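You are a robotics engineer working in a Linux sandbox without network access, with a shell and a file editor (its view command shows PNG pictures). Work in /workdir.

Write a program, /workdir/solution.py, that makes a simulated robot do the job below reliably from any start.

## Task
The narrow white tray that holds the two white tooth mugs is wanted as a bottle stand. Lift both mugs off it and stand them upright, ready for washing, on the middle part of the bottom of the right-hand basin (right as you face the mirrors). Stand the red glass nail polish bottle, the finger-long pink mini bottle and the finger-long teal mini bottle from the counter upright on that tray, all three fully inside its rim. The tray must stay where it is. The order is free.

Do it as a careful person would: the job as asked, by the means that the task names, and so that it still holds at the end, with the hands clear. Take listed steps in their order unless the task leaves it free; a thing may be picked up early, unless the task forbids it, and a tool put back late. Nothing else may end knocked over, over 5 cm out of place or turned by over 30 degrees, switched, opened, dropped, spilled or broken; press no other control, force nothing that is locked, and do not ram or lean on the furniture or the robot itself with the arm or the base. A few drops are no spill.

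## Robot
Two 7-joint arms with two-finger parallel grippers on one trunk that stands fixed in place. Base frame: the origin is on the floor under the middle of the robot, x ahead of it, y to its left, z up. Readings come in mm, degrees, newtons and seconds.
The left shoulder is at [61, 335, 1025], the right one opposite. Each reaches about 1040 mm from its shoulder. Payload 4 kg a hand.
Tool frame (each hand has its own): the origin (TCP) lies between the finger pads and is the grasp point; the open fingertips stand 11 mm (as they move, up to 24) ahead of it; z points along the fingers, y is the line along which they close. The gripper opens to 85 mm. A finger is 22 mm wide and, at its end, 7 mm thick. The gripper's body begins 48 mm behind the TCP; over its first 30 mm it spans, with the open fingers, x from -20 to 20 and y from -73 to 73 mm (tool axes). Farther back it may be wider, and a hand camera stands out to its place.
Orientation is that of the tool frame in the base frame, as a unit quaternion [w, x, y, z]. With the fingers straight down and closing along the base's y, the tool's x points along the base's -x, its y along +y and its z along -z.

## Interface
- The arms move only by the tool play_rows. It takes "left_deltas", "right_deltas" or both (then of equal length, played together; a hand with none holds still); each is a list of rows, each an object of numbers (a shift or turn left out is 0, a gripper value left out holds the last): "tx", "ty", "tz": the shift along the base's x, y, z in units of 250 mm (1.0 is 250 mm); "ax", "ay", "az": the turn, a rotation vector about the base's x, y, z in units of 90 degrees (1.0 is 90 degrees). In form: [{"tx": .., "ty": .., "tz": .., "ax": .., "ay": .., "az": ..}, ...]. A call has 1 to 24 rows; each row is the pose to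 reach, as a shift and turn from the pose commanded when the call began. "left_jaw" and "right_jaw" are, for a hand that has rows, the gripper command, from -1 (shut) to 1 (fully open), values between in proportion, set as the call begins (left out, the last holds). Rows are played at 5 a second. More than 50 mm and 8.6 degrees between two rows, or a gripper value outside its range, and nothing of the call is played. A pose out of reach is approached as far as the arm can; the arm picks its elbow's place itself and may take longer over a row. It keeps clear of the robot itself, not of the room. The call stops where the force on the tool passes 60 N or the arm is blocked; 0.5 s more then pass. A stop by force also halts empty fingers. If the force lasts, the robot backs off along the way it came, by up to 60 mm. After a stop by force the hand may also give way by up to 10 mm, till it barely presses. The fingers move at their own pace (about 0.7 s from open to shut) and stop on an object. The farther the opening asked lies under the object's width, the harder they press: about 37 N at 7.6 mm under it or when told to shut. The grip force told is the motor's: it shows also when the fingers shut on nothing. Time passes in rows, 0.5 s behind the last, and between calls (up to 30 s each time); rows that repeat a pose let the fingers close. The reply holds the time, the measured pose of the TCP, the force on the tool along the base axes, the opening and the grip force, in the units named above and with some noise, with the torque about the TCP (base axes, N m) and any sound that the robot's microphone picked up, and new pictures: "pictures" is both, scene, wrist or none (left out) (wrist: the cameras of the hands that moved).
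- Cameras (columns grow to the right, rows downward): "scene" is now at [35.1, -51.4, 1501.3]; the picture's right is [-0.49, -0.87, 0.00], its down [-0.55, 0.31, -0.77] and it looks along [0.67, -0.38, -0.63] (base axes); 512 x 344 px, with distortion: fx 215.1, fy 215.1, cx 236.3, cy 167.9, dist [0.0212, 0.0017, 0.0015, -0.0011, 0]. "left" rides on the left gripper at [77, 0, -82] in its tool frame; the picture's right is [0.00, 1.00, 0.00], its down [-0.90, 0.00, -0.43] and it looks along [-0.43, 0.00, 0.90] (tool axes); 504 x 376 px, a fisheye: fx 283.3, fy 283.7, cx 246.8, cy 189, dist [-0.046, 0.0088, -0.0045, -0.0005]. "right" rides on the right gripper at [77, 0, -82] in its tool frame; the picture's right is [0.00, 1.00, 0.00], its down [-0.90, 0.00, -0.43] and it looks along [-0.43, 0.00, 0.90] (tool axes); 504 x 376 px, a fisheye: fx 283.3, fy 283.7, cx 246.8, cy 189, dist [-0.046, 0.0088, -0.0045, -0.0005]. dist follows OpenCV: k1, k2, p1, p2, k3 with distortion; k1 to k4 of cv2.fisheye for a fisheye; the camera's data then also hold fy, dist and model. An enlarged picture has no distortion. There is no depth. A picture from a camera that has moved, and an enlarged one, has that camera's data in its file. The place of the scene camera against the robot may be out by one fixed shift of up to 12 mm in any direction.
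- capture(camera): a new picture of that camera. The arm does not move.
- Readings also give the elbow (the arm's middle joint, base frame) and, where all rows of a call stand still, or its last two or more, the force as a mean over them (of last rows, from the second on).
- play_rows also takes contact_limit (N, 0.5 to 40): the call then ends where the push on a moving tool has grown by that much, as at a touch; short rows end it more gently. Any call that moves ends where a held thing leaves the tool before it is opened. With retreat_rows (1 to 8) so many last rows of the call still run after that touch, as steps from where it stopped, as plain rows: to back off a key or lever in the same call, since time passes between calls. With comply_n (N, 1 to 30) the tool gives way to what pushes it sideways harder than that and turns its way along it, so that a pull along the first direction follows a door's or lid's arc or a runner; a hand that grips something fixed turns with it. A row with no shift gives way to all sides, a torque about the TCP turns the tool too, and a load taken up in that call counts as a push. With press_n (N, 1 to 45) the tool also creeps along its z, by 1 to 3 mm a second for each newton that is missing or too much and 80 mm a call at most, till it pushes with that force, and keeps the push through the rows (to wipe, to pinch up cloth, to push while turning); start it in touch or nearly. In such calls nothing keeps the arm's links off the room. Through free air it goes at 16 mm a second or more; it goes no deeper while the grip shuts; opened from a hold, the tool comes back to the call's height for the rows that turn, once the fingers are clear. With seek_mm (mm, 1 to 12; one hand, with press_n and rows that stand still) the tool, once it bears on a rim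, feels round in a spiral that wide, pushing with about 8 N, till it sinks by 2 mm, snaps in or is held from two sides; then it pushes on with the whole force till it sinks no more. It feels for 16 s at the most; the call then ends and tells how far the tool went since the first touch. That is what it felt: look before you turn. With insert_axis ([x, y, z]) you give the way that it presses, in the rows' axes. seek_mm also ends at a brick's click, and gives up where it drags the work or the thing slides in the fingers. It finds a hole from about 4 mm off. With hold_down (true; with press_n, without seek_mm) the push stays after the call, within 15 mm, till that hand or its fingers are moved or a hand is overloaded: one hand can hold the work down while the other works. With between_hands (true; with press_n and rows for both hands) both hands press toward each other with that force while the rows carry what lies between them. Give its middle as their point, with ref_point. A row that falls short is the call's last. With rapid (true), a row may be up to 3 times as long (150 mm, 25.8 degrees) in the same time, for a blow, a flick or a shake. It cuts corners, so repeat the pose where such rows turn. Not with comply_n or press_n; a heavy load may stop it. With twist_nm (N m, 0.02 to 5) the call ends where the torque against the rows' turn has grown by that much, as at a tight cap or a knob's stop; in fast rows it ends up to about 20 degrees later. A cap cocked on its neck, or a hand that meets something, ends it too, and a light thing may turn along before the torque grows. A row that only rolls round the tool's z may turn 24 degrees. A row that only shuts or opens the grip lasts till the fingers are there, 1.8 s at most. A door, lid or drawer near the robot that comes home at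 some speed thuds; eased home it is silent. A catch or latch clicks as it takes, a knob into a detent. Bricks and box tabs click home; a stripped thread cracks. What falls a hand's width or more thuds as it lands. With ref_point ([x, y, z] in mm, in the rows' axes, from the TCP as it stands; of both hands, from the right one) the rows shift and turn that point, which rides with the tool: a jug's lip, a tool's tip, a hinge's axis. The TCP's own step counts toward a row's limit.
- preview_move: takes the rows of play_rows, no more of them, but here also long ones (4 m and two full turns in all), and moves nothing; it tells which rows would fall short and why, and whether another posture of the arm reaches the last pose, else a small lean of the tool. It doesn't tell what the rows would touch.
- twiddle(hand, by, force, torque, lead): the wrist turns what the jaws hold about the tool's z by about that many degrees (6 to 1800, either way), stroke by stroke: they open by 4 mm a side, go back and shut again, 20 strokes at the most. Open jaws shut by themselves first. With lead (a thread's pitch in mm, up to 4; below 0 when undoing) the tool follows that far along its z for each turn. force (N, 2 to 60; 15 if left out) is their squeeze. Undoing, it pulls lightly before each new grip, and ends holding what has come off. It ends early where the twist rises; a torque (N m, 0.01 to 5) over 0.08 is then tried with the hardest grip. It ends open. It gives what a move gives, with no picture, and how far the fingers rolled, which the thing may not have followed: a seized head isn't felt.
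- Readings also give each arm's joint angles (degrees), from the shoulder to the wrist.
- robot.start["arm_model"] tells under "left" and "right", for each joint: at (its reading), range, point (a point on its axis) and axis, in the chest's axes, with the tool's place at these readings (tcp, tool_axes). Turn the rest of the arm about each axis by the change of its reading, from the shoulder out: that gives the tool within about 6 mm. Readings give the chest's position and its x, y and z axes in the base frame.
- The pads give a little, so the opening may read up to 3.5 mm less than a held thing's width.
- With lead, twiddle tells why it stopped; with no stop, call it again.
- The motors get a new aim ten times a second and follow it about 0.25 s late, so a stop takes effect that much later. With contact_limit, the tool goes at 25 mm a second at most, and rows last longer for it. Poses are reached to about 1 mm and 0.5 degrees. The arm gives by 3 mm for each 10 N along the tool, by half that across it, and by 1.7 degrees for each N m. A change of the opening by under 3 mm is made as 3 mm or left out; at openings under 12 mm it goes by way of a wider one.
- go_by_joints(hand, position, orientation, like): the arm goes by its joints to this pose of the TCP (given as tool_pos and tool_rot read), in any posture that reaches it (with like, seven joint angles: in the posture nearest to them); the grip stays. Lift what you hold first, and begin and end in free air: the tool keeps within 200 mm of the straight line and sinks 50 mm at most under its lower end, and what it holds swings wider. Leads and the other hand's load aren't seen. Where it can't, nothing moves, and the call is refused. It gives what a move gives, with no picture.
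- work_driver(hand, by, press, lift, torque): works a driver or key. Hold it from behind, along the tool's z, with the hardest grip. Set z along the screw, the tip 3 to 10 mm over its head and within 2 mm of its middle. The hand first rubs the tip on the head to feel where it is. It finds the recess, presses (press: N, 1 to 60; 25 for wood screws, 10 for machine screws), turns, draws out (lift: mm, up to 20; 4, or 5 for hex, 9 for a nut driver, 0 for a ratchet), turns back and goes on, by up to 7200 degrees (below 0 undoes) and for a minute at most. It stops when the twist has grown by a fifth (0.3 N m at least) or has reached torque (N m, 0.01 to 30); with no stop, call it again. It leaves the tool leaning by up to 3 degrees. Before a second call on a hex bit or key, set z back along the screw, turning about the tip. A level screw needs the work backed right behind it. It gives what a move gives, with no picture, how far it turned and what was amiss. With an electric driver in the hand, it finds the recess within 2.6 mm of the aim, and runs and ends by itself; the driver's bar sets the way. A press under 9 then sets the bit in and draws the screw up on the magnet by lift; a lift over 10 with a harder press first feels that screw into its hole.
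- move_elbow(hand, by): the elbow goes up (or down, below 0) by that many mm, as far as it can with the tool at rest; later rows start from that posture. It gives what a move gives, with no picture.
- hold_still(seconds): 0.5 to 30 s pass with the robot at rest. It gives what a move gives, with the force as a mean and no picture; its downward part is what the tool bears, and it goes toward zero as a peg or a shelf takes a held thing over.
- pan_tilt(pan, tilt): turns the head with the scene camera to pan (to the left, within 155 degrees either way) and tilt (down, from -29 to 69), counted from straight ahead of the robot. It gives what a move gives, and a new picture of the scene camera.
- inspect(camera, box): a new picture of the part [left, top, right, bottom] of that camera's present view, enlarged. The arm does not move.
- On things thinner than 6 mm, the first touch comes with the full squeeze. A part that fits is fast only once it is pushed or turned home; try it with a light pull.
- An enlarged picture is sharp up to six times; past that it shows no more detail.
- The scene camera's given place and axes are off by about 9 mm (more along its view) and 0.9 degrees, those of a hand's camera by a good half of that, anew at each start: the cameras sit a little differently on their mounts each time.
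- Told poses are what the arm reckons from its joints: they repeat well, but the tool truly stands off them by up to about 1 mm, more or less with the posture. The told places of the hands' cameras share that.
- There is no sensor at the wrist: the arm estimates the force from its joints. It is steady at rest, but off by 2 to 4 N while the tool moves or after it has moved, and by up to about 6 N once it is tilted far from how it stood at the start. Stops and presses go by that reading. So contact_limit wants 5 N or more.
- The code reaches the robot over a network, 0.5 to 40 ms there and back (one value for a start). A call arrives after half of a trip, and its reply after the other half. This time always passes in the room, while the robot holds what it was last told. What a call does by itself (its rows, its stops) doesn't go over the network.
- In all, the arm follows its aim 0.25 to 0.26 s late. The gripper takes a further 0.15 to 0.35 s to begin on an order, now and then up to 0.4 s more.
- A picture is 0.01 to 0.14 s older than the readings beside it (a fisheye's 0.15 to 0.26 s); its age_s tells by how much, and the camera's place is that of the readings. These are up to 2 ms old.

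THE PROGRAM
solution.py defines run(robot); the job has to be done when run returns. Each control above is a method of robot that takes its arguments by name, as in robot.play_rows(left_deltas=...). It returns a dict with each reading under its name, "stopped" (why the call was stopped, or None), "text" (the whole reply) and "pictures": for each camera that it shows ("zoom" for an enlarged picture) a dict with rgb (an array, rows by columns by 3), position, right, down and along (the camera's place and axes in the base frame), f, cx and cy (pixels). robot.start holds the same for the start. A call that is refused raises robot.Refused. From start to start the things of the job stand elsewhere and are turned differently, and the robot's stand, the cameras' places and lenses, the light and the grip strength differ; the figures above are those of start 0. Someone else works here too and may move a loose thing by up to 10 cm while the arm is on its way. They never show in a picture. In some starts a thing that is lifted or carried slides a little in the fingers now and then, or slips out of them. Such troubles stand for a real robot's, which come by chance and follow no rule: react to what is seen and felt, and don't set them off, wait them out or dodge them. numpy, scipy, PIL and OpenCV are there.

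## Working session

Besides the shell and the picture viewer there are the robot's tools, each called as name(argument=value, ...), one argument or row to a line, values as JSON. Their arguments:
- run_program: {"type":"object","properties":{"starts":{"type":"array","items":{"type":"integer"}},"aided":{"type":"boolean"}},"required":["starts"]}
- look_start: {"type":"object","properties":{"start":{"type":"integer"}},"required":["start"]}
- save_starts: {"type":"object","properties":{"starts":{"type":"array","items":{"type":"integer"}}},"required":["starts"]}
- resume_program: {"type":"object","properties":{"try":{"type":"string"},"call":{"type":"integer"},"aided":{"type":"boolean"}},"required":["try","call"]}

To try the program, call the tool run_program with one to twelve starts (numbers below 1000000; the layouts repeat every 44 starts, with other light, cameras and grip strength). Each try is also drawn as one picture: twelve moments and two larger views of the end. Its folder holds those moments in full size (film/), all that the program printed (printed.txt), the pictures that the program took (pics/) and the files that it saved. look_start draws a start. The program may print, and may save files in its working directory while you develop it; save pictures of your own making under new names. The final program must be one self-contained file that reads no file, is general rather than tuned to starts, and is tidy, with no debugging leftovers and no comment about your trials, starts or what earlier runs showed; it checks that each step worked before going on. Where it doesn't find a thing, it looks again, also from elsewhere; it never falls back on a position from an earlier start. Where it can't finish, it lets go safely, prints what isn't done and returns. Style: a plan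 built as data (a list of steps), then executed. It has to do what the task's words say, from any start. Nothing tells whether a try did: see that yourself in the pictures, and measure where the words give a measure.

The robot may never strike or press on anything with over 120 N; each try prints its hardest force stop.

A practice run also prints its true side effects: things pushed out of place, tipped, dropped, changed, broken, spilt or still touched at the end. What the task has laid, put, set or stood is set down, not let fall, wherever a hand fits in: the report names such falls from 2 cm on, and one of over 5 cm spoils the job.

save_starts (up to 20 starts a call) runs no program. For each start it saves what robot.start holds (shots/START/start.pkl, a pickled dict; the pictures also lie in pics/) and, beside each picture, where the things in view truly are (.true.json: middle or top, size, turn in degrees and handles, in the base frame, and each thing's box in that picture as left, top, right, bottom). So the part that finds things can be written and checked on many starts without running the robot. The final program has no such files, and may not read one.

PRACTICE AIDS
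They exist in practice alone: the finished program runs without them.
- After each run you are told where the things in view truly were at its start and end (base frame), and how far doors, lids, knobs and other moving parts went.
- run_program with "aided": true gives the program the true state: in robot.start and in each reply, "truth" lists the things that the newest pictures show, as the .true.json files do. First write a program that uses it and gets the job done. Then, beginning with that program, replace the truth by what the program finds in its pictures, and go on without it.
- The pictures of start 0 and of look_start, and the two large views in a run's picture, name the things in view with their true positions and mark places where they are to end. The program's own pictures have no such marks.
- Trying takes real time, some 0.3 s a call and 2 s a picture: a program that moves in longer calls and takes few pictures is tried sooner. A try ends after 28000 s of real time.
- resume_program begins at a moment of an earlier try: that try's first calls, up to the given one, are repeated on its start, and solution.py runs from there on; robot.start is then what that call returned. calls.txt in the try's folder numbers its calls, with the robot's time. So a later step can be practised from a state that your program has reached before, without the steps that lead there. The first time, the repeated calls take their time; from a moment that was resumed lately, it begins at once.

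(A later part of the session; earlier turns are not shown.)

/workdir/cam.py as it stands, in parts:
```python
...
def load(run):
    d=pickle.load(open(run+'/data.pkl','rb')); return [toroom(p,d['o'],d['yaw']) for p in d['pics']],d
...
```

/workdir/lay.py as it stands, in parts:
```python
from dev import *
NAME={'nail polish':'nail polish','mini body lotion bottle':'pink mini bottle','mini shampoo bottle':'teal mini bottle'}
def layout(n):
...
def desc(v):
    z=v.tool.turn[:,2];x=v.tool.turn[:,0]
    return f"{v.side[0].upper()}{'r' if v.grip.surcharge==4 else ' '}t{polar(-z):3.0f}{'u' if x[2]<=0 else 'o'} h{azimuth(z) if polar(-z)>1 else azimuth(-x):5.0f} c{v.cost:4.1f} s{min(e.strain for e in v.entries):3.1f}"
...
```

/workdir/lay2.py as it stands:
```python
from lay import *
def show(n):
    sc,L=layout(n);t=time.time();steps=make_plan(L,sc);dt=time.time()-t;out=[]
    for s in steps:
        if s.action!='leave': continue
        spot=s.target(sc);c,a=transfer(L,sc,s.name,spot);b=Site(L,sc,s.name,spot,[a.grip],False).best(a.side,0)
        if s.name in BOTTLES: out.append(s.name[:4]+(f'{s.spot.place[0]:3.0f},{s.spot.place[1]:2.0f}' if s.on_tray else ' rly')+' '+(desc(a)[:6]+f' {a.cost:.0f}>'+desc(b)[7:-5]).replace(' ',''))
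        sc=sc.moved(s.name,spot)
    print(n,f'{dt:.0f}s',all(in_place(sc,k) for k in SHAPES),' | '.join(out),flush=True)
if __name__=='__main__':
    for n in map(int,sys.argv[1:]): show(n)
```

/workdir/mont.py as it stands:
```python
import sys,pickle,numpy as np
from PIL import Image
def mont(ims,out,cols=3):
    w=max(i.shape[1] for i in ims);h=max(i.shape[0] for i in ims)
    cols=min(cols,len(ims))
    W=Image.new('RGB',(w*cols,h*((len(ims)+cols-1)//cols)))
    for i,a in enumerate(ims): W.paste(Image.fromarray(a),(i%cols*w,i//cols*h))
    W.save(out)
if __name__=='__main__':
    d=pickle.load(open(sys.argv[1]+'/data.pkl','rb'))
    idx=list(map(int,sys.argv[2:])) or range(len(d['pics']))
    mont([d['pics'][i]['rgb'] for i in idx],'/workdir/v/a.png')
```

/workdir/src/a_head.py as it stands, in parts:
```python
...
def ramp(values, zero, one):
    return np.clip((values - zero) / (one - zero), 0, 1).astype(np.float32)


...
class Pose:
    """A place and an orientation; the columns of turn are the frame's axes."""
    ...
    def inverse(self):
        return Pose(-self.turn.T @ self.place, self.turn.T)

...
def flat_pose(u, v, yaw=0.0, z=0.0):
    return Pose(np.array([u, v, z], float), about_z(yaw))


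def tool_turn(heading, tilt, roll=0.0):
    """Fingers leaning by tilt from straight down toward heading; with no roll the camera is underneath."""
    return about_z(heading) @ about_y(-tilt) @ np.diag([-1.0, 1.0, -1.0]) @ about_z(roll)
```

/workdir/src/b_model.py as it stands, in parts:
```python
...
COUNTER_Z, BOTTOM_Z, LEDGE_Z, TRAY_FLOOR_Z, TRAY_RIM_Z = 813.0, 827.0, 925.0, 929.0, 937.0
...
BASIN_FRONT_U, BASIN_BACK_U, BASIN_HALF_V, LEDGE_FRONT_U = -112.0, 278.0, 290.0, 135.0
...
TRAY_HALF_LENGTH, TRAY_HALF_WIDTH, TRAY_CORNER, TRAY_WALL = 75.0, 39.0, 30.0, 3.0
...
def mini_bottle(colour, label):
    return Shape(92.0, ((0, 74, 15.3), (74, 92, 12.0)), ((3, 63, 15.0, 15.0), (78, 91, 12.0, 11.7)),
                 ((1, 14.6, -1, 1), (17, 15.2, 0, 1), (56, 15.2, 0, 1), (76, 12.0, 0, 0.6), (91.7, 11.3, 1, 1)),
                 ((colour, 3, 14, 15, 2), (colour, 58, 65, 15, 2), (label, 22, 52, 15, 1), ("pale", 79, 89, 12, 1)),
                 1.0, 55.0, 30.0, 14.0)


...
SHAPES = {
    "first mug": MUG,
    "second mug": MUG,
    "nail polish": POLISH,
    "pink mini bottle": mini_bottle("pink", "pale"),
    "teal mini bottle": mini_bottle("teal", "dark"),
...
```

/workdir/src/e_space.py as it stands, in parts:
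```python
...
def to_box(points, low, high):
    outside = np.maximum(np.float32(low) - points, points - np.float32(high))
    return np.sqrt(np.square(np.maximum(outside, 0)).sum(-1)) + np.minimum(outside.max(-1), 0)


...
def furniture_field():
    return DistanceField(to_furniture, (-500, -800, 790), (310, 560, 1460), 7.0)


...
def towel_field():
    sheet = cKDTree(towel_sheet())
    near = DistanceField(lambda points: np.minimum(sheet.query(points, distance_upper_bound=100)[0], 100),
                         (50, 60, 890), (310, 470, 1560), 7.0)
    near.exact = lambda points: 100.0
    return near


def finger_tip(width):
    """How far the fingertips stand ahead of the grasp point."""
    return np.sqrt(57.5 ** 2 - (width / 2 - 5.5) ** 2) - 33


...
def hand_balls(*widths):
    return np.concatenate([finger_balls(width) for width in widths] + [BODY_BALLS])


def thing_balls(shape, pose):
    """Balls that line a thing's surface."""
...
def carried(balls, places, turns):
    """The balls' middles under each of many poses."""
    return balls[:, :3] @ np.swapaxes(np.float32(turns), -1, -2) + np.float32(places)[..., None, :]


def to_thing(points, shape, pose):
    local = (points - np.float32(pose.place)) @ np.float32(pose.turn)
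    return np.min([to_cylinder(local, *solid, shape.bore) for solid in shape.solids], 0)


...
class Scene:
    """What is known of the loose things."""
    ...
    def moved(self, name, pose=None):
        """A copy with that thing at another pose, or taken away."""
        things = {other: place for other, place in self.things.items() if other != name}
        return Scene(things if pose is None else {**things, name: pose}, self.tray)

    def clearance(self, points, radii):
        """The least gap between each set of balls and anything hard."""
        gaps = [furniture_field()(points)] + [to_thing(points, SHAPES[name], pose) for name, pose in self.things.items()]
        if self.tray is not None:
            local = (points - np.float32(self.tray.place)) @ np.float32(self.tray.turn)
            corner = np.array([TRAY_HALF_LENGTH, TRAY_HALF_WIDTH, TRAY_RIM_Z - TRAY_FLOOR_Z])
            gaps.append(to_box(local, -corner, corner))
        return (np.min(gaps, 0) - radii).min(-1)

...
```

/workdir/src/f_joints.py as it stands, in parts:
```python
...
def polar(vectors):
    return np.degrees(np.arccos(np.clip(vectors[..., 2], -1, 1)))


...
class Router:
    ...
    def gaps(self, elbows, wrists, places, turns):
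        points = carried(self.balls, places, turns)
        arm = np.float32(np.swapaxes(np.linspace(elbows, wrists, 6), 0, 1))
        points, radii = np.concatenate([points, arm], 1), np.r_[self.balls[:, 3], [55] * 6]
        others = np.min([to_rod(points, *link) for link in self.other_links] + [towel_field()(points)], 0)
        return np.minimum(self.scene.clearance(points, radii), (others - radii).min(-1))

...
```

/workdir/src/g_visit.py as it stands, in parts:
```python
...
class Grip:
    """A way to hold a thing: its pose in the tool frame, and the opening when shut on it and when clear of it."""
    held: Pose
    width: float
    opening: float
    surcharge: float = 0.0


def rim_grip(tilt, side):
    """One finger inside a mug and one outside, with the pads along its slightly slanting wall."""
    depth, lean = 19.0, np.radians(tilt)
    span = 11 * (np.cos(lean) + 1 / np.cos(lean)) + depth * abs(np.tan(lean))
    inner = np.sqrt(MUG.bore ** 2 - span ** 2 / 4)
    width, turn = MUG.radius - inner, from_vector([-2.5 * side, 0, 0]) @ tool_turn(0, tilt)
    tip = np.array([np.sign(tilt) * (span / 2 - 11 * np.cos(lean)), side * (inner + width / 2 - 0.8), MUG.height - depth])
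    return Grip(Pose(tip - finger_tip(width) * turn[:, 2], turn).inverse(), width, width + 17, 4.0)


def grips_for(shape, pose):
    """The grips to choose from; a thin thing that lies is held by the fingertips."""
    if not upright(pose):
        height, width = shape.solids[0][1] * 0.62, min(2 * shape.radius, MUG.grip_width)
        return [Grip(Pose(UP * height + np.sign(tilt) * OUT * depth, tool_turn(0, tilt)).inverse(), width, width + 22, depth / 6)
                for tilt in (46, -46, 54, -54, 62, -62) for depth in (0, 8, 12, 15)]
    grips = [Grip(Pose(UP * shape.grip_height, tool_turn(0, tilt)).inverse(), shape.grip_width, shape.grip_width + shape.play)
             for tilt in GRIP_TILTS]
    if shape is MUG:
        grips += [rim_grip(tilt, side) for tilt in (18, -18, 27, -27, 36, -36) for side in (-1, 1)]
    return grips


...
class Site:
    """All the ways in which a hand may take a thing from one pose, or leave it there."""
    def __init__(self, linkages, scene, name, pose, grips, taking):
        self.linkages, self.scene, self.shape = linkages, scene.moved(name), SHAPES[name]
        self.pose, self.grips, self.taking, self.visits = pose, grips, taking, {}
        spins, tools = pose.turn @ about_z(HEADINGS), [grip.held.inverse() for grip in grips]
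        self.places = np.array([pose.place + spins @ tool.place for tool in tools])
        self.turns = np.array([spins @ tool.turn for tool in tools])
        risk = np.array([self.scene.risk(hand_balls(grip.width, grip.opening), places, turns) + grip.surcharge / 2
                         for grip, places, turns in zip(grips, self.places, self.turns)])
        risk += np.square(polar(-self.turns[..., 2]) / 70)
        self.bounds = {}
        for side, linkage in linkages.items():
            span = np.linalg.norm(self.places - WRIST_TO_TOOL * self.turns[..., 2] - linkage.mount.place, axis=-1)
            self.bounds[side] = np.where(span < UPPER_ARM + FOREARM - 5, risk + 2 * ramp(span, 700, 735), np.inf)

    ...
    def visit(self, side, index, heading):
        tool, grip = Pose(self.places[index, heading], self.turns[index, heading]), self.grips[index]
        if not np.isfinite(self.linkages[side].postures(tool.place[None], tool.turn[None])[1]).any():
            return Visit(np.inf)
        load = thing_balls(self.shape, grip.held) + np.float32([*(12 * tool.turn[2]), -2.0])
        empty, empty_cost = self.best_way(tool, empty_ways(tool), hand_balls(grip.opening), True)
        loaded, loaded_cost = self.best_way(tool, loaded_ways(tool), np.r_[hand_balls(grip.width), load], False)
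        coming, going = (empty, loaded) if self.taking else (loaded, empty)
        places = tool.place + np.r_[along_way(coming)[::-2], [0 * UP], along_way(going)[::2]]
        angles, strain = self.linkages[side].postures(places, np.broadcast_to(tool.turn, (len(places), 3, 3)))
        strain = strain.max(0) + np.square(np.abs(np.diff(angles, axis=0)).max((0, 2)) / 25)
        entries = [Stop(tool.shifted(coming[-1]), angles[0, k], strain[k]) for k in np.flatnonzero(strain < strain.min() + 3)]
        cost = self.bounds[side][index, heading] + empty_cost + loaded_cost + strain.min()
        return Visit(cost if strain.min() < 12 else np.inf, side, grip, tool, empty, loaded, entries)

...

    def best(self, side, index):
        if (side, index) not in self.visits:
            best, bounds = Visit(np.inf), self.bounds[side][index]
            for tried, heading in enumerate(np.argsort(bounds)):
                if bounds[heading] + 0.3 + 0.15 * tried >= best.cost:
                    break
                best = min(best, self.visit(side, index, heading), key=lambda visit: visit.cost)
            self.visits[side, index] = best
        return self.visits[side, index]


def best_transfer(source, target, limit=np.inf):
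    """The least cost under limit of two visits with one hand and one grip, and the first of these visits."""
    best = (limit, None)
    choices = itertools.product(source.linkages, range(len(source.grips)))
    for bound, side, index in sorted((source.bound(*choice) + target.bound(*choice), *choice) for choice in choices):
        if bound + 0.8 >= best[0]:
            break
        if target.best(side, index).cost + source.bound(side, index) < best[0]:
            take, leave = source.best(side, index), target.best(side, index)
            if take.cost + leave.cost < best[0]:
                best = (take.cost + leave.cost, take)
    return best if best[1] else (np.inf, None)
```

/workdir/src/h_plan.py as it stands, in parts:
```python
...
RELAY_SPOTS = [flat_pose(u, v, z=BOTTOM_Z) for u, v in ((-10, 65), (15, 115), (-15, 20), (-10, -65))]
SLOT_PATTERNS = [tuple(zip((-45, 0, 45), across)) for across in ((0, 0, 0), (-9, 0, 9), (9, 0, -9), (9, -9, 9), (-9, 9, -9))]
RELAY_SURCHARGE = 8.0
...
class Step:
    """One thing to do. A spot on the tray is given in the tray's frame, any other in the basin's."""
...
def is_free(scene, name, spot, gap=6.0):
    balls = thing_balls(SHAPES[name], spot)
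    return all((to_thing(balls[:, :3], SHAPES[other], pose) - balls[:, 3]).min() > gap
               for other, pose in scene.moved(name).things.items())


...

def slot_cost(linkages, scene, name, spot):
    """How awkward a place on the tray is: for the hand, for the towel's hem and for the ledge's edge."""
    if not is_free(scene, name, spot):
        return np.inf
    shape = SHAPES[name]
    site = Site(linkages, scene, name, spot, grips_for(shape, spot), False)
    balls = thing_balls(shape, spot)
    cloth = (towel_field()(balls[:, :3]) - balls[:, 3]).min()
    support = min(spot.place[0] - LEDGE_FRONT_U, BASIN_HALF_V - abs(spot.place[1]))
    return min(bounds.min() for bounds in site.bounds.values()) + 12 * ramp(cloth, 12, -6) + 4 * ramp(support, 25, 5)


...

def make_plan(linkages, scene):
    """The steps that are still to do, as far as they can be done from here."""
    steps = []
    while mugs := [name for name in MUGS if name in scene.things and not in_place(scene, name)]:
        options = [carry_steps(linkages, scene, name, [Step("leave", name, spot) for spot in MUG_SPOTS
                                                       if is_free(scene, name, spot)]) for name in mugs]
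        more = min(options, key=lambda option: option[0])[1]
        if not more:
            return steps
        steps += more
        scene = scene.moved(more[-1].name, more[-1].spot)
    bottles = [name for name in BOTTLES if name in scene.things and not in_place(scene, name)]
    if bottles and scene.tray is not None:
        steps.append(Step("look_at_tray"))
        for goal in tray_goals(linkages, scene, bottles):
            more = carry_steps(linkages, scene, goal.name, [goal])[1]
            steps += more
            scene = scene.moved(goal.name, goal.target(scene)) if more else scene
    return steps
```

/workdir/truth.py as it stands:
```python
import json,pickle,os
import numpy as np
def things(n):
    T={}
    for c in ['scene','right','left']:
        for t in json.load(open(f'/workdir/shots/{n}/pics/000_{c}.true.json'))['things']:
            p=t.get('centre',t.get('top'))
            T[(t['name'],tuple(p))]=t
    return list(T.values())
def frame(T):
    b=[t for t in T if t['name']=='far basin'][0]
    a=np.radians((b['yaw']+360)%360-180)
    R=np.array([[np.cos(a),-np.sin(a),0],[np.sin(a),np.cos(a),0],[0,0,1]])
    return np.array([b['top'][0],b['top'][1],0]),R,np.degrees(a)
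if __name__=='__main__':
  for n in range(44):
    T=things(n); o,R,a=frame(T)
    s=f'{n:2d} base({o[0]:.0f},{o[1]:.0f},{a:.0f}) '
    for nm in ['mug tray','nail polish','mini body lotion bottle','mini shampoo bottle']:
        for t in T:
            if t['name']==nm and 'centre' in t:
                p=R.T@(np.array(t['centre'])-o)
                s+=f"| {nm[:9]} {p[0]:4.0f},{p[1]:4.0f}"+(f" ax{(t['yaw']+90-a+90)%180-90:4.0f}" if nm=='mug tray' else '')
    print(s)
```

```bash
cd /workdir && python - <<'E'
s=open('src/e_space.py').read()
a=s.index('    def clearance(self')
s=s[:a]+'''    def gaps(self, points, radii):
        """For each hard thing, the least gap between it and each set of balls."""
        gaps = [furniture_field()(points)] + [to_thing(points, SHAPES[name], pose) for name, pose in self.things.items()]
        if self.tray is not None:
            local = (points - np.float32(self.tray.place)) @ np.float32(self.tray.turn)
            corner = np.array([TRAY_HALF_LENGTH, TRAY_HALF_WIDTH, TRAY_RIM_Z - TRAY_FLOOR_Z])
            gaps[0] = np.minimum(gaps[0], to_box(local, -corner, corner))
        return np.array([(gap - radii).min(-1) for gap in gaps])

    def risk(self, balls, places, turns):
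        """What it costs to have these balls at each pose: little in free air, more in the towel, most near hard things."""
        points = carried(balls, places, turns)
        gaps, cloth = self.gaps(points, balls[:, 3]), (towel_field()(points) - balls[:, 3]).min(-1)
        hard = np.where(gaps > 1.0, 14 * np.exp(-np.maximum(gaps, 0) / 6), np.inf)
        return hard.sum(0) + np.square(np.maximum(15 - cloth, 0) / 14)


'''
open('src/e_space.py','w').write(s)
s=open('src/f_joints.py').read()
s=s.replace("self.scene.clearance(points, radii)","self.scene.gaps(points, radii).min(0)")
open('src/f_joints.py','w').write(s)
s=open('src/g_visit.py').read()
s=s.replace('''    """A way to hold a thing: its pose in the tool frame, and the opening when shut on it and when clear of it."""
    held: Pose
    width: float
    opening: float
    surcharge: float = 0.0
''','''    """A way to hold a thing: its pose in the tool frame, and the opening when shut on it."""
    held: Pose
    width: float
    play: float
    surcharge: float = 0.0

    def opening(self, taking):
        """How wide the fingers stand when they come or go."""
        return self.width + self.play * (1.0 if taking else 0.7)
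''')
s=s.replace("width, width + 17, 4.0)","width, 17.0, 4.0)").replace("width, width + 22, depth / 6)","width, 22.0, depth / 6)").replace("shape.grip_width, shape.grip_width + shape.play)","shape.grip_width, shape.play)")
s=s.replace("hand_balls(grip.width, grip.opening), places, turns) + grip.surcharge / 2\n                         for","hand_balls(grip.width, grip.opening(taking)), places, turns)\n                         + grip.surcharge / 2 for").replace("hand_balls(grip.opening), True","hand_balls(grip.opening(self.taking)), True")
s=s.replace('''    def best(self, side, index):''','''    def choices(self):
        return list(itertools.product(self.linkages, range(len(self.grips))))

    def least_cost(self):
        least = np.inf
        for choice in sorted(self.choices(), key=lambda choice: self.bound(*choice)):
            if self.bound(*choice) + 1.0 < least:
                least = min(least, self.best(*choice).cost)
        return least

    def best(self, side, index):''')
s=s.replace('''    choices = itertools.product(source.linkages, range(len(source.grips)))
''','').replace("for choice in choices):","for choice in source.choices()):")
open('src/g_visit.py','w').write(s)
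s=open('src/b_model.py').read()
s=s.replace("1.0, 55.0, 30.0, 14.0)","1.0, 55.0, 30.0, 15.0)")
open('src/b_model.py','w').write(s)
s=open('src/h_plan.py').read()
a=s.index('def slot_cost'); b=s.index('def make_plan')
s=s[:a]+'''def standing_cost(shape, spot):
    """What speaks against a place on the tray: the towel's hem, and too little ledge under it."""
    balls = thing_balls(shape, spot)
    cloth = (towel_field()(balls[:, :3]) - balls[:, 3]).min()
    support = min(spot.place[0] - LEDGE_FRONT_U, BASIN_HALF_V - abs(spot.place[1]))
    return 14 * ramp(cloth, 12, -6) + 4 * ramp(support, 25, 5)


def tray_goals(linkages, scene, names):
    """A slot on the tray for each of these bottles, in the order in which to fill them."""
    others = Scene({name: pose for name, pose in scene.things.items() if name not in names}, scene.tray)
    sites = {}

    def cost(option, measure):
        filled, total = others, 0.0
        for count, (name, slot) in enumerate(option):
            shape, spot = SHAPES[name], scene.tray @ flat_pose(*slot)
            key = (shape.height, slot, frozenset((SHAPES[other].height, at) for other, at in option[:count]))
            if key not in sites:
                site = Site(linkages, filled, name, spot, grips_for(shape, spot), False)
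                sites[key] = (site, standing_cost(shape, spot) if is_free(filled, name, spot) else np.inf)
            total += sites[key][1] + measure(sites[key][0])
            filled = filled.moved(name, spot)
        return total

    options = [tuple(zip(order, slots)) for order in itertools.permutations(names)
               for pattern in SLOT_PATTERNS for slots in itertools.permutations(pattern, len(names))]
    best = (np.inf, ())
    for bound, option in sorted((cost(option, Site.least_bound), option) for option in options):
        if bound + 1.5 * len(names) >= best[0]:
            break
        best = min(best, (cost(option, Site.least_cost), option))
    return [Step("leave", name, flat_pose(*slot), True) for name, slot in best[1]]


'''+s[b:]
s=s.replace("(-45, 0, 45)","(-47, 0, 47)")
open('src/h_plan.py','w').write(s)
s=open('src/g_visit.py').read()
s=s.replace('''    def least_cost(self):''','''    def least_bound(self):
        return min(bounds.min() for bounds in self.bounds.values())

    def least_cost(self):''')
open('src/g_visit.py','w').write(s)
s=open('lay2.py').read()
s=s.replace("(desc(a)[:6]+f' {a.cost:.0f}>'+desc(b)[7:-5]).replace(' ','')","(desc(a)[:6]+f':{a.cost:.0f}>'+desc(b)[7:-7]).replace(' ','')").replace("s.name[:4]","s.name[0]")
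open('lay2.py','w').write(s)
E
export OMP_NUM_THREADS=1 OPENBLAS_NUM_THREADS=1; (python lay2.py $(seq 0 21) > /tmp/a.txt 2>&1 & python lay2.py $(seq 22 43) > /tmp/b.txt 2>&1; wait); cat /tmp/a.txt /tmp/b.txt
```

```text
0 11s True n-47, 9 Rt46:2>h8c3 | p  0, 0 Rt38:3>h8c3 | t 47,-9 Rt30:1>h8c3
1 7s True n 47, 9 Rt46:1>h2c1 | p  0,-9 Rt38:1>h12c2 | t-47, 9 Rt46:1>h-28c2
2 7s True n 47,-9 Rt46:8>h19c7 | p  0, 0 Rt46:1>h29c3 | t-47, 9 Rt30:0>h29c4
3 7s True n 47,-9 Rt38:2>h2c5 | p  0, 9 Rt54:1>h-8c2 | t-47,-9 Rt30:1>h32c1
4 10s True p  0,-9 Rt54:1>h42c8 | n-47, 9 Rt54:1>h52c6 | t rly Rt15:1>h110c0 | t 47, 9 Lt54:1>h-58c14
5 7s True p rly Rt15:3>h90c0 | p  0,-9 Lt54:1>h15c1 | n 47, 9 Lt62:3>h-5c10 | t-47, 9 Rt46:1>h25c10
6 7s True p rly Rt0:1>h-70c0 | p-47, 9 Lt46:1>h-2c2 | n 47,-9 Rt30:1>h8c1 | t  0, 0 Rt38:1>h8c6
7 6s True p-47, 9 Rt46:1>h-20c1 | n  0,-9 Rt62:1>h-20c7 | t 47, 9 Rt54:1>h-20c8
8 11s True p-47, 9 Rt38:7>h36c10 | n  0,-9 Rt38:1>h46c4 | t 47, 9 Rt38:1>h6c8
9 10s True n-47, 9 Rt46:1>h15c2 | p  0, 0 Rt54:1>h-25c4 | t 47,-9 Rt46:1>h-25c3
10 11s True p rly Rt30:1>h40c0 | p-47,-9 Lt54:2>h-14c7 | n rly Rt15:0>h50c0 | n  0, 9 Lt46:2>h26c7 | t rly Rt15:6>h90c0 | t 47,-9 Lt54:1>h36c2
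11 8s True n rly Rt15:5>h50c0 | n-47, 9 Lt38:1>h-0c1 | p rly Rt15:2>h60c0 | p  0, 0 Lt46:1>h-20c3 | t 47,-9 Lt46:1>h-20c2
12 7s True n-47, 0 Rt46:1>h-23c2 | p  0, 0 Rt54:1>h-33c2 | t 47, 0 Rt46:1>h-33c3
13 25s True p-47, 9 Rt46:4>h-40c13 | t  0,-9 Rt54:1>h60c12 | n 47, 9 Rt54:2>h40c11
14 7s True p 47,-9 Rt46:1>h30c4 | t-47,-9 Rt54:1>h-30c2 | n rly Rt15:3>h-70c0 | n  0, 9 Lt54:1>h-10c10
15 7s True p 47,-9 Rt38:1>h32c2 | n-47, 9 Rt30:1>h-18c1 | t  0, 0 Rt30:1>h32c11
16 12s True p rly Rt15:1>h90c0 | p-47,-9 Lt46:2>h-27c7 | n  0, 9 Rt54:1>h33c11 | t rly Rt15:8>h90c0 | t 47,-9 Lt38:1>h43c2
17 7s True p  0,-9 Rt62:1>h18c2 | n 47, 9 Rt15:8>h-22c14 | t-47, 9 Rt30:0>h58c3
18 7s False n-47,-9 Lt46:1>h24c1 | p  0, 0 Lt54:1>h-26c5
19 6s True p-47, 9 Rt54:5>h-9c2 | n rly Rt15:0>h30c0 | n  0,-9 Lt46:1>h-39c6 | t 47, 9 Rt54:1>h21c8
20 9s True n 47,-9 Rt54:1>h43c10 | p rly Rt15:0>h90c0 | p  0, 9 Lt46:2>h-27c10 | t-47,-9 Lt54:4>h-7c3
21 7s True n-47,-9 Rt54:2>h-11c2 | p  0, 0 Rt46:1>h-11c4 | t rly Rt0:21>h-70c0 | t 47, 9 Lt30:1>h-31c1
22 11s True p  0, 9 Rt62:1>h9c5 | n 47,-9 Rt46:1>h29c6 | t-47,-9 Rt46:1>h-11c10
23 8s True p 47, 9 Rt54:1>h-29c7 | t-47, 9 Rt54:1>h1c5 | n  0,-9 Rt46:7>h-9c10
24 8s True p-47,-9 Rt46:1>h18c3 | t  0, 9 Rt46:6>h-2c9 | n 47,-9 Rt54:2>h-2c7
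25 13s True p 47, 9 Rt54:1>h25c8 | n  0,-9 Rt46:1>h35c8 | t-47, 9 Rt46:1>h45c3
26 14s True n  0, 9 Rt54:3>h40c5 | p 47,-9 Rt46:1>h40c6 | t-47,-9 Lt62:3>h-60c11
27 10s True p-47,-9 Rt38:4>h33c9 | n  0, 0 Rt38:1>h43c5 | t 47, 9 Rt30:0>h43c2
28 14s True n  0, 9 Rt54:1>h40c5 | p 47,-9 Rt46:1>h40c6 | t rly Rt15:4>h-70c0 | t-47,-9 Lt54:1>h-50c13
29 7s True n 47, 9 Rt46:1>h22c4 | p  0,-9 Rt46:2>h42c8 | t-47, 9 Rt30:0>h32c3
30 10s True p  0, 9 Rt54:2>h37c8 | n 47,-9 Rt46:1>h27c7 | t rly Rt15:0>h110c0 | t-47,-9 Lt46:2>h-43c4
31 14s True p  0, 9 Rt54:1>h43c5 | n 47,-9 Rt38:1>h13c6 | t-47,-9 Rt54:1>h3c17
32 12s True p rly Lt15:11>h-80c0 | p-47,-9 Lt38:1>h37c7 | n  0, 9 Lt54:1>h37c9 | t 47,-9 Lt38:1>h-13c9
33 9s False n  0, 9 Lt54:4>h33c4 | t 47,-9 Lt38:1>h53c2
34 8s True p  0,-9 Rt54:1>h35c4 | n-47, 9 Rt38:1>h25c5 | t 47, 9 Rt54:2>h15c12
35 5s True p-47, 9 Rt54:1>h-37c2 | n  0,-9 Rt62:1>h-27c6 | t 47, 9 Rt54:1>h-27c8
36 7s True n 47, 9 Lt54:1>h21c4 | p  0,-9 Rt54:1>h21c11 | t-47, 9 Rt46:1>h31c6
37 6s True p rly Rt0:7>h-140c0 | p 47, 9 Rt54:2>h-38c5 | t-47, 9 Rt46:2>h2c4 | n  0,-9 Rt46:1>h2c10
38 10s True n 47,-9 Rt38:1>h3c6 | p  0, 0 Rt38:1>h-7c2 | t-47, 9 Rt30:0>h-7c2
39 7s True p 47, 9 Rt54:4>h39c2 | n  0,-9 Rt46:1>h39c6 | t-47, 9 Rt46:1>h39c5
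40 11s True p rly Rt15:3>h70c0 | p 47, 9 Lt54:1>h2c10 | n rly Rt15:3>h70c1 | n  0,-9 Lt54:1>h12c12 | t-47, 9 Rt54:1>h32c3
41 7s True p  0,-9 Rt54:3>h32c4 | n-47, 9 Rt38:2>h32c6 | t 47, 9 Rt54:2>h-18c10
42 7s True p rly Rt0:1>h-60c0 | p 47, 9 Rt46:1>h23c2 | t-47, 9 Rt62:1>h23c2 | n  0,-9 Rt46:1>h33c10
43 8s True p 47, 9 Rt46:5>h28c9 | n  0,-9 Rt46:1>h28c4 | t-47, 9 Rt46:1>h-12c2
```

```bash
cd /workdir && python - <<'E'
from dev import *
d=pickle.load(open('runs/010_start2/data.pkl','rb'))
mont([d['pics'][i]['rgb'] for i in (9,11,13)],'v/a.png')
E
```

```text
(no output)
```

View /workdir/v/a.png

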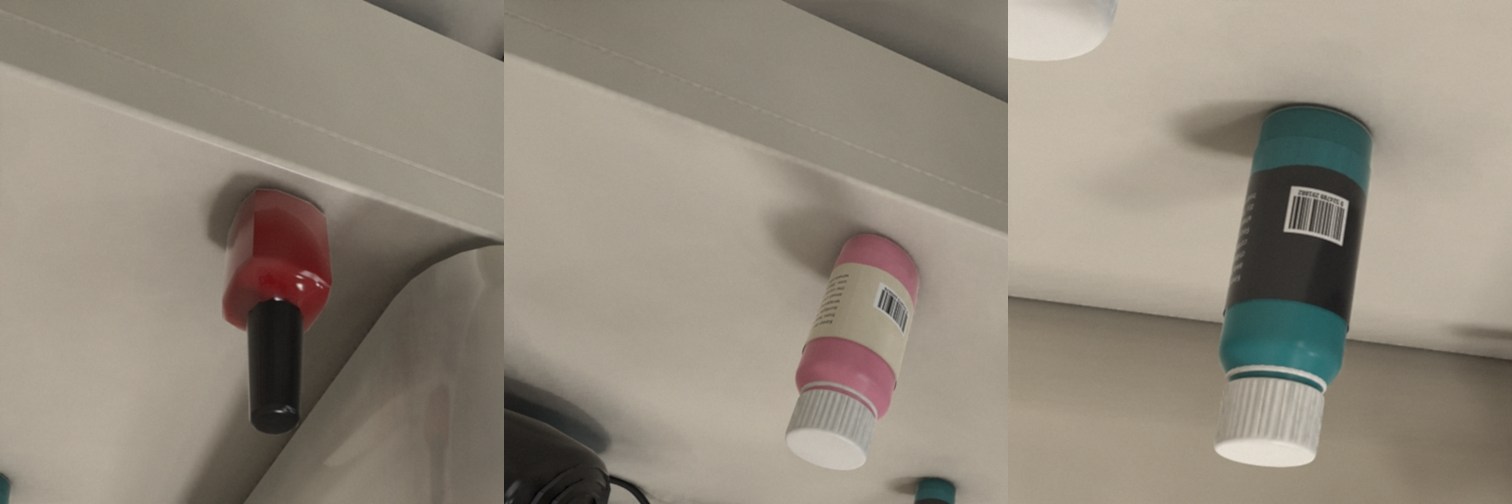

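```bash
cd /workdir && python - <<'E'
s=open('src/g_visit.py').read()
s=s.replace('''def grips_for(''','''def cap_grip(shape, tilt):
    """The fingertips on a bottle's cap."""
    width, turn = 2 * shape.solids[1][2], tool_turn(0, tilt)
    return Grip(Pose(UP * (shape.height - 7) - (finger_tip(width) - 8) * turn[:, 2], turn).inverse(), width, shape.play, 9.0)


def grips_for(''')
s=s.replace('''    if shape is MUG:
        grips += [rim_grip(tilt, side) for tilt in (18, -18, 27, -27, 36, -36) for side in (-1, 1)]
    return grips
''','''    if shape is MUG:
        return grips + [rim_grip(tilt, side) for tilt in (18, -18, 27, -27, 36, -36) for side in (-1, 1)]
    return grips + [cap_grip(shape, tilt) for tilt in (0, 10, -10, 20, -20)]
''')
open('src/g_visit.py','w').write(s)
E
export OMP_NUM_THREADS=1 OPENBLAS_NUM_THREADS=1; python lay2.py 18 33 21 32 37 17
```

```text
18 10s False n-47,-9 Lt46:1>h24c1 | p  0, 0 Lt54:1>h-26c5
33 13s True n  0, 9 Lt54:4>h33c4 | p rly Lt10:19>h-130c4 | p-47,-9 Lt46:2>h-57c9 | t 47,-9 Lt38:1>h53c2
21 10s True n-47,-9 Rt54:2>h-11c2 | p  0, 0 Rt46:1>h-11c4 | t rly Rt20:16>h70c4 | t 47, 9 Lt30:1>h-31c2
32 14s True p rly Lt10:6>h20c4 | p-47,-9 Lt38:1>h37c7 | n  0, 9 Lt54:1>h37c9 | t 47,-9 Lt38:1>h-13c9
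37 8s True p rly Rt0:7>h-140c0 | p 47, 9 Rt54:2>h-38c5 | t-47, 9 Rt46:2>h2c4 | n  0,-9 Rt46:1>h2c10
17 9s True p  0,-9 Rt62:1>h18c2 | n 47, 9 Rt15:8>h-22c14 | t-47, 9 Rt30:0>h58c3
```

```bash
cd /workdir && python - <<'E'
from lay import *
sc,L=layout(18);n='teal mini bottle';print(sc.things[n].place,L['left'].mount.place,L['right'].mount.place)
g=grips_for(SHAPES[n],sc.things[n]);S=Site(L,sc,n,sc.things[n],g,True)
for i,gr in enumerate(g):
    out=[]
    for h in (-90,90):
        k=list(HEADINGS).index(h);pl,tu=S.places[i,k],S.turns[i,k];b=hand_balls(gr.width,gr.opening(True));pts=carried(b,pl,tu);d=furniture_field()(pts)-b[:,3]
        out.append(f"h{h} gap {d.min():.1f} {b[d.argmin()]} span {np.linalg.norm(pl-309.4*tu[:,2]-L['left'].mount.place):.0f}")
    print(i,round(polar(-S.turns[i,0][:,2])),round(S.bound('left',i),1),round(S.bound('right',i),1),S.best('left',i).cost,out)
E
```

```text
[ 107.48 -309.71  813.  ] [-386.08  206.48 1025.  ] [-852.77 -260.22 1025.  ]
0 0 inf inf inf ['h-90 gap 0.6 [  6. -16. -62.  14.] span 730', 'h90 gap 0.6 [ -6. -16. -62.  14.] span 730']
1 15 inf inf inf ['h-90 gap -12.2 [  6. -16. -62.  14.] span 674', 'h90 gap 3.7 [-7.5  18.5  20.21  3.5 ] span 787']
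2 15 inf inf inf ['h-90 gap 3.7 [ 7.5  18.5  20.21  3.5 ] span 787', 'h90 gap -12.2 [ -6. -16. -62.  14.] span 674']
3 30 inf inf inf ['h-90 gap -19.6 [ 12.    17.5  -48.15   7.  ] span 622', 'h90 gap -0.4 [-7.5  18.5  20.21  3.5 ] span 840']
4 30 inf inf inf ['h-90 gap -0.4 [ 7.5  18.5  20.21  3.5 ] span 840', 'h90 gap -19.6 [-12.    17.5  -48.15   7.  ] span 622']
5 38 inf inf inf ['h-90 gap -23.8 [  5.    48.1  -57.04   9.  ] span 598', 'h90 gap -2.1 [-7.5  18.5  20.21  3.5 ] span 866']
6 38 inf inf inf ['h-90 gap -2.1 [ 7.5  18.5  20.21  3.5 ] span 866', 'h90 gap -23.8 [ -5.   -48.1  -57.04   9.  ] span 598']
7 46 inf inf inf ['h-90 gap -29.0 [  5.    48.1  -57.04   9.  ] span 577', 'h90 gap -3.5 [-7.5  18.5  20.21  3.5 ] span 890']
8 46 inf inf inf ['h-90 gap -3.5 [ 7.5  18.5  20.21  3.5 ] span 890', 'h90 gap -29.0 [ -5.   -48.1  -57.04   9.  ] span 577']
9 54 inf inf inf ['h-90 gap -33.6 [  5.    48.1  -57.04   9.  ] span 561', 'h90 gap -4.5 [-7.5  18.5  20.21  3.5 ] span 912']
10 54 inf inf inf ['h-90 gap -4.5 [ 7.5  18.5  20.21  3.5 ] span 912', 'h90 gap -33.6 [ -5.   -48.1  -57.04   9.  ] span 561']
11 62 inf inf inf ['h-90 gap -35.8 [  5.    48.1  -57.04   9.  ] span 550', 'h90 gap -5.2 [-7.5  18.5  20.21  3.5 ] span 931']
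12 0 inf inf inf ['h-90 gap 5.6 [ 12.    20.   -20.37   7.  ] span 741', 'h90 gap 5.6 [-12.    20.   -20.37   7.  ] span 741']
13 10 inf inf inf ['h-90 gap 0.8 [ 12.    20.   -20.37   7.  ] span 702', 'h90 gap 8.0 [-7.5  15.5  20.63  3.5 ] span 780']
14 10 inf inf inf ['h-90 gap 8.0 [ 7.5  15.5  20.63  3.5 ] span 780', 'h90 gap 0.8 [-12.    20.   -20.37   7.  ] span 702']
15 20 inf inf inf ['h-90 gap -3.7 [ 12.    20.   -20.37   7.  ] span 663', 'h90 gap 7.6 [-7.5  15.5  20.63  3.5 ] span 818']
16 20 inf inf inf ['h-90 gap 7.6 [ 7.5  15.5  20.63  3.5 ] span 818', 'h90 gap -3.7 [-12.    20.   -20.37   7.  ] span 663']
```

look_start(
  start=18,
)

```text
clock: 0.0
left_tool_pos: [424.5, 521.9, 1106.4]
left_tool_rot: [0.0, -0.001, 1.0, 0.0]
left_ft_force: [0.0, 0.0, 0.0]
left_torque: [0.0, 0.0, 0.0]
left_gripper_width: 85.1
left_gripper_force: 0.0
left_joint angles: [1.3, 14.9, 39.7, 80.8, -9.5, 87.6, -142.3]
left_elbow: [173.0, 334.0, 1430.1]
right_tool_pos: [373.3, 42.2, 1144.7]
right_tool_rot: [-0.001, 0.0, 1.0, -0.001]
right_ft_force: [0.0, 0.0, 0.0]
right_torque: [0.0, 0.0, 0.0]
right_gripper_width: 85.1
right_gripper_force: 0.0
right_joint angles: [50.6, 24.7, 1.7, 56.6, -0.7, 98.7, 130.8]
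right_elbow: [176.0, -197.0, 1407.1]
chest position: [-0.0, 0.0, 1024.8]
chest axes: [[1.0, 0.0, 0.0], [0.0, 1.0, 0.0], [0.0, 0.0, 1.0]]
head pan, tilt: [37.9, 42.7]
pictures: runs/011_start18/pics/000_scene.png, runs/011_start18/pics/000_right.png, runs/011_start18/pics/000_left.png
```

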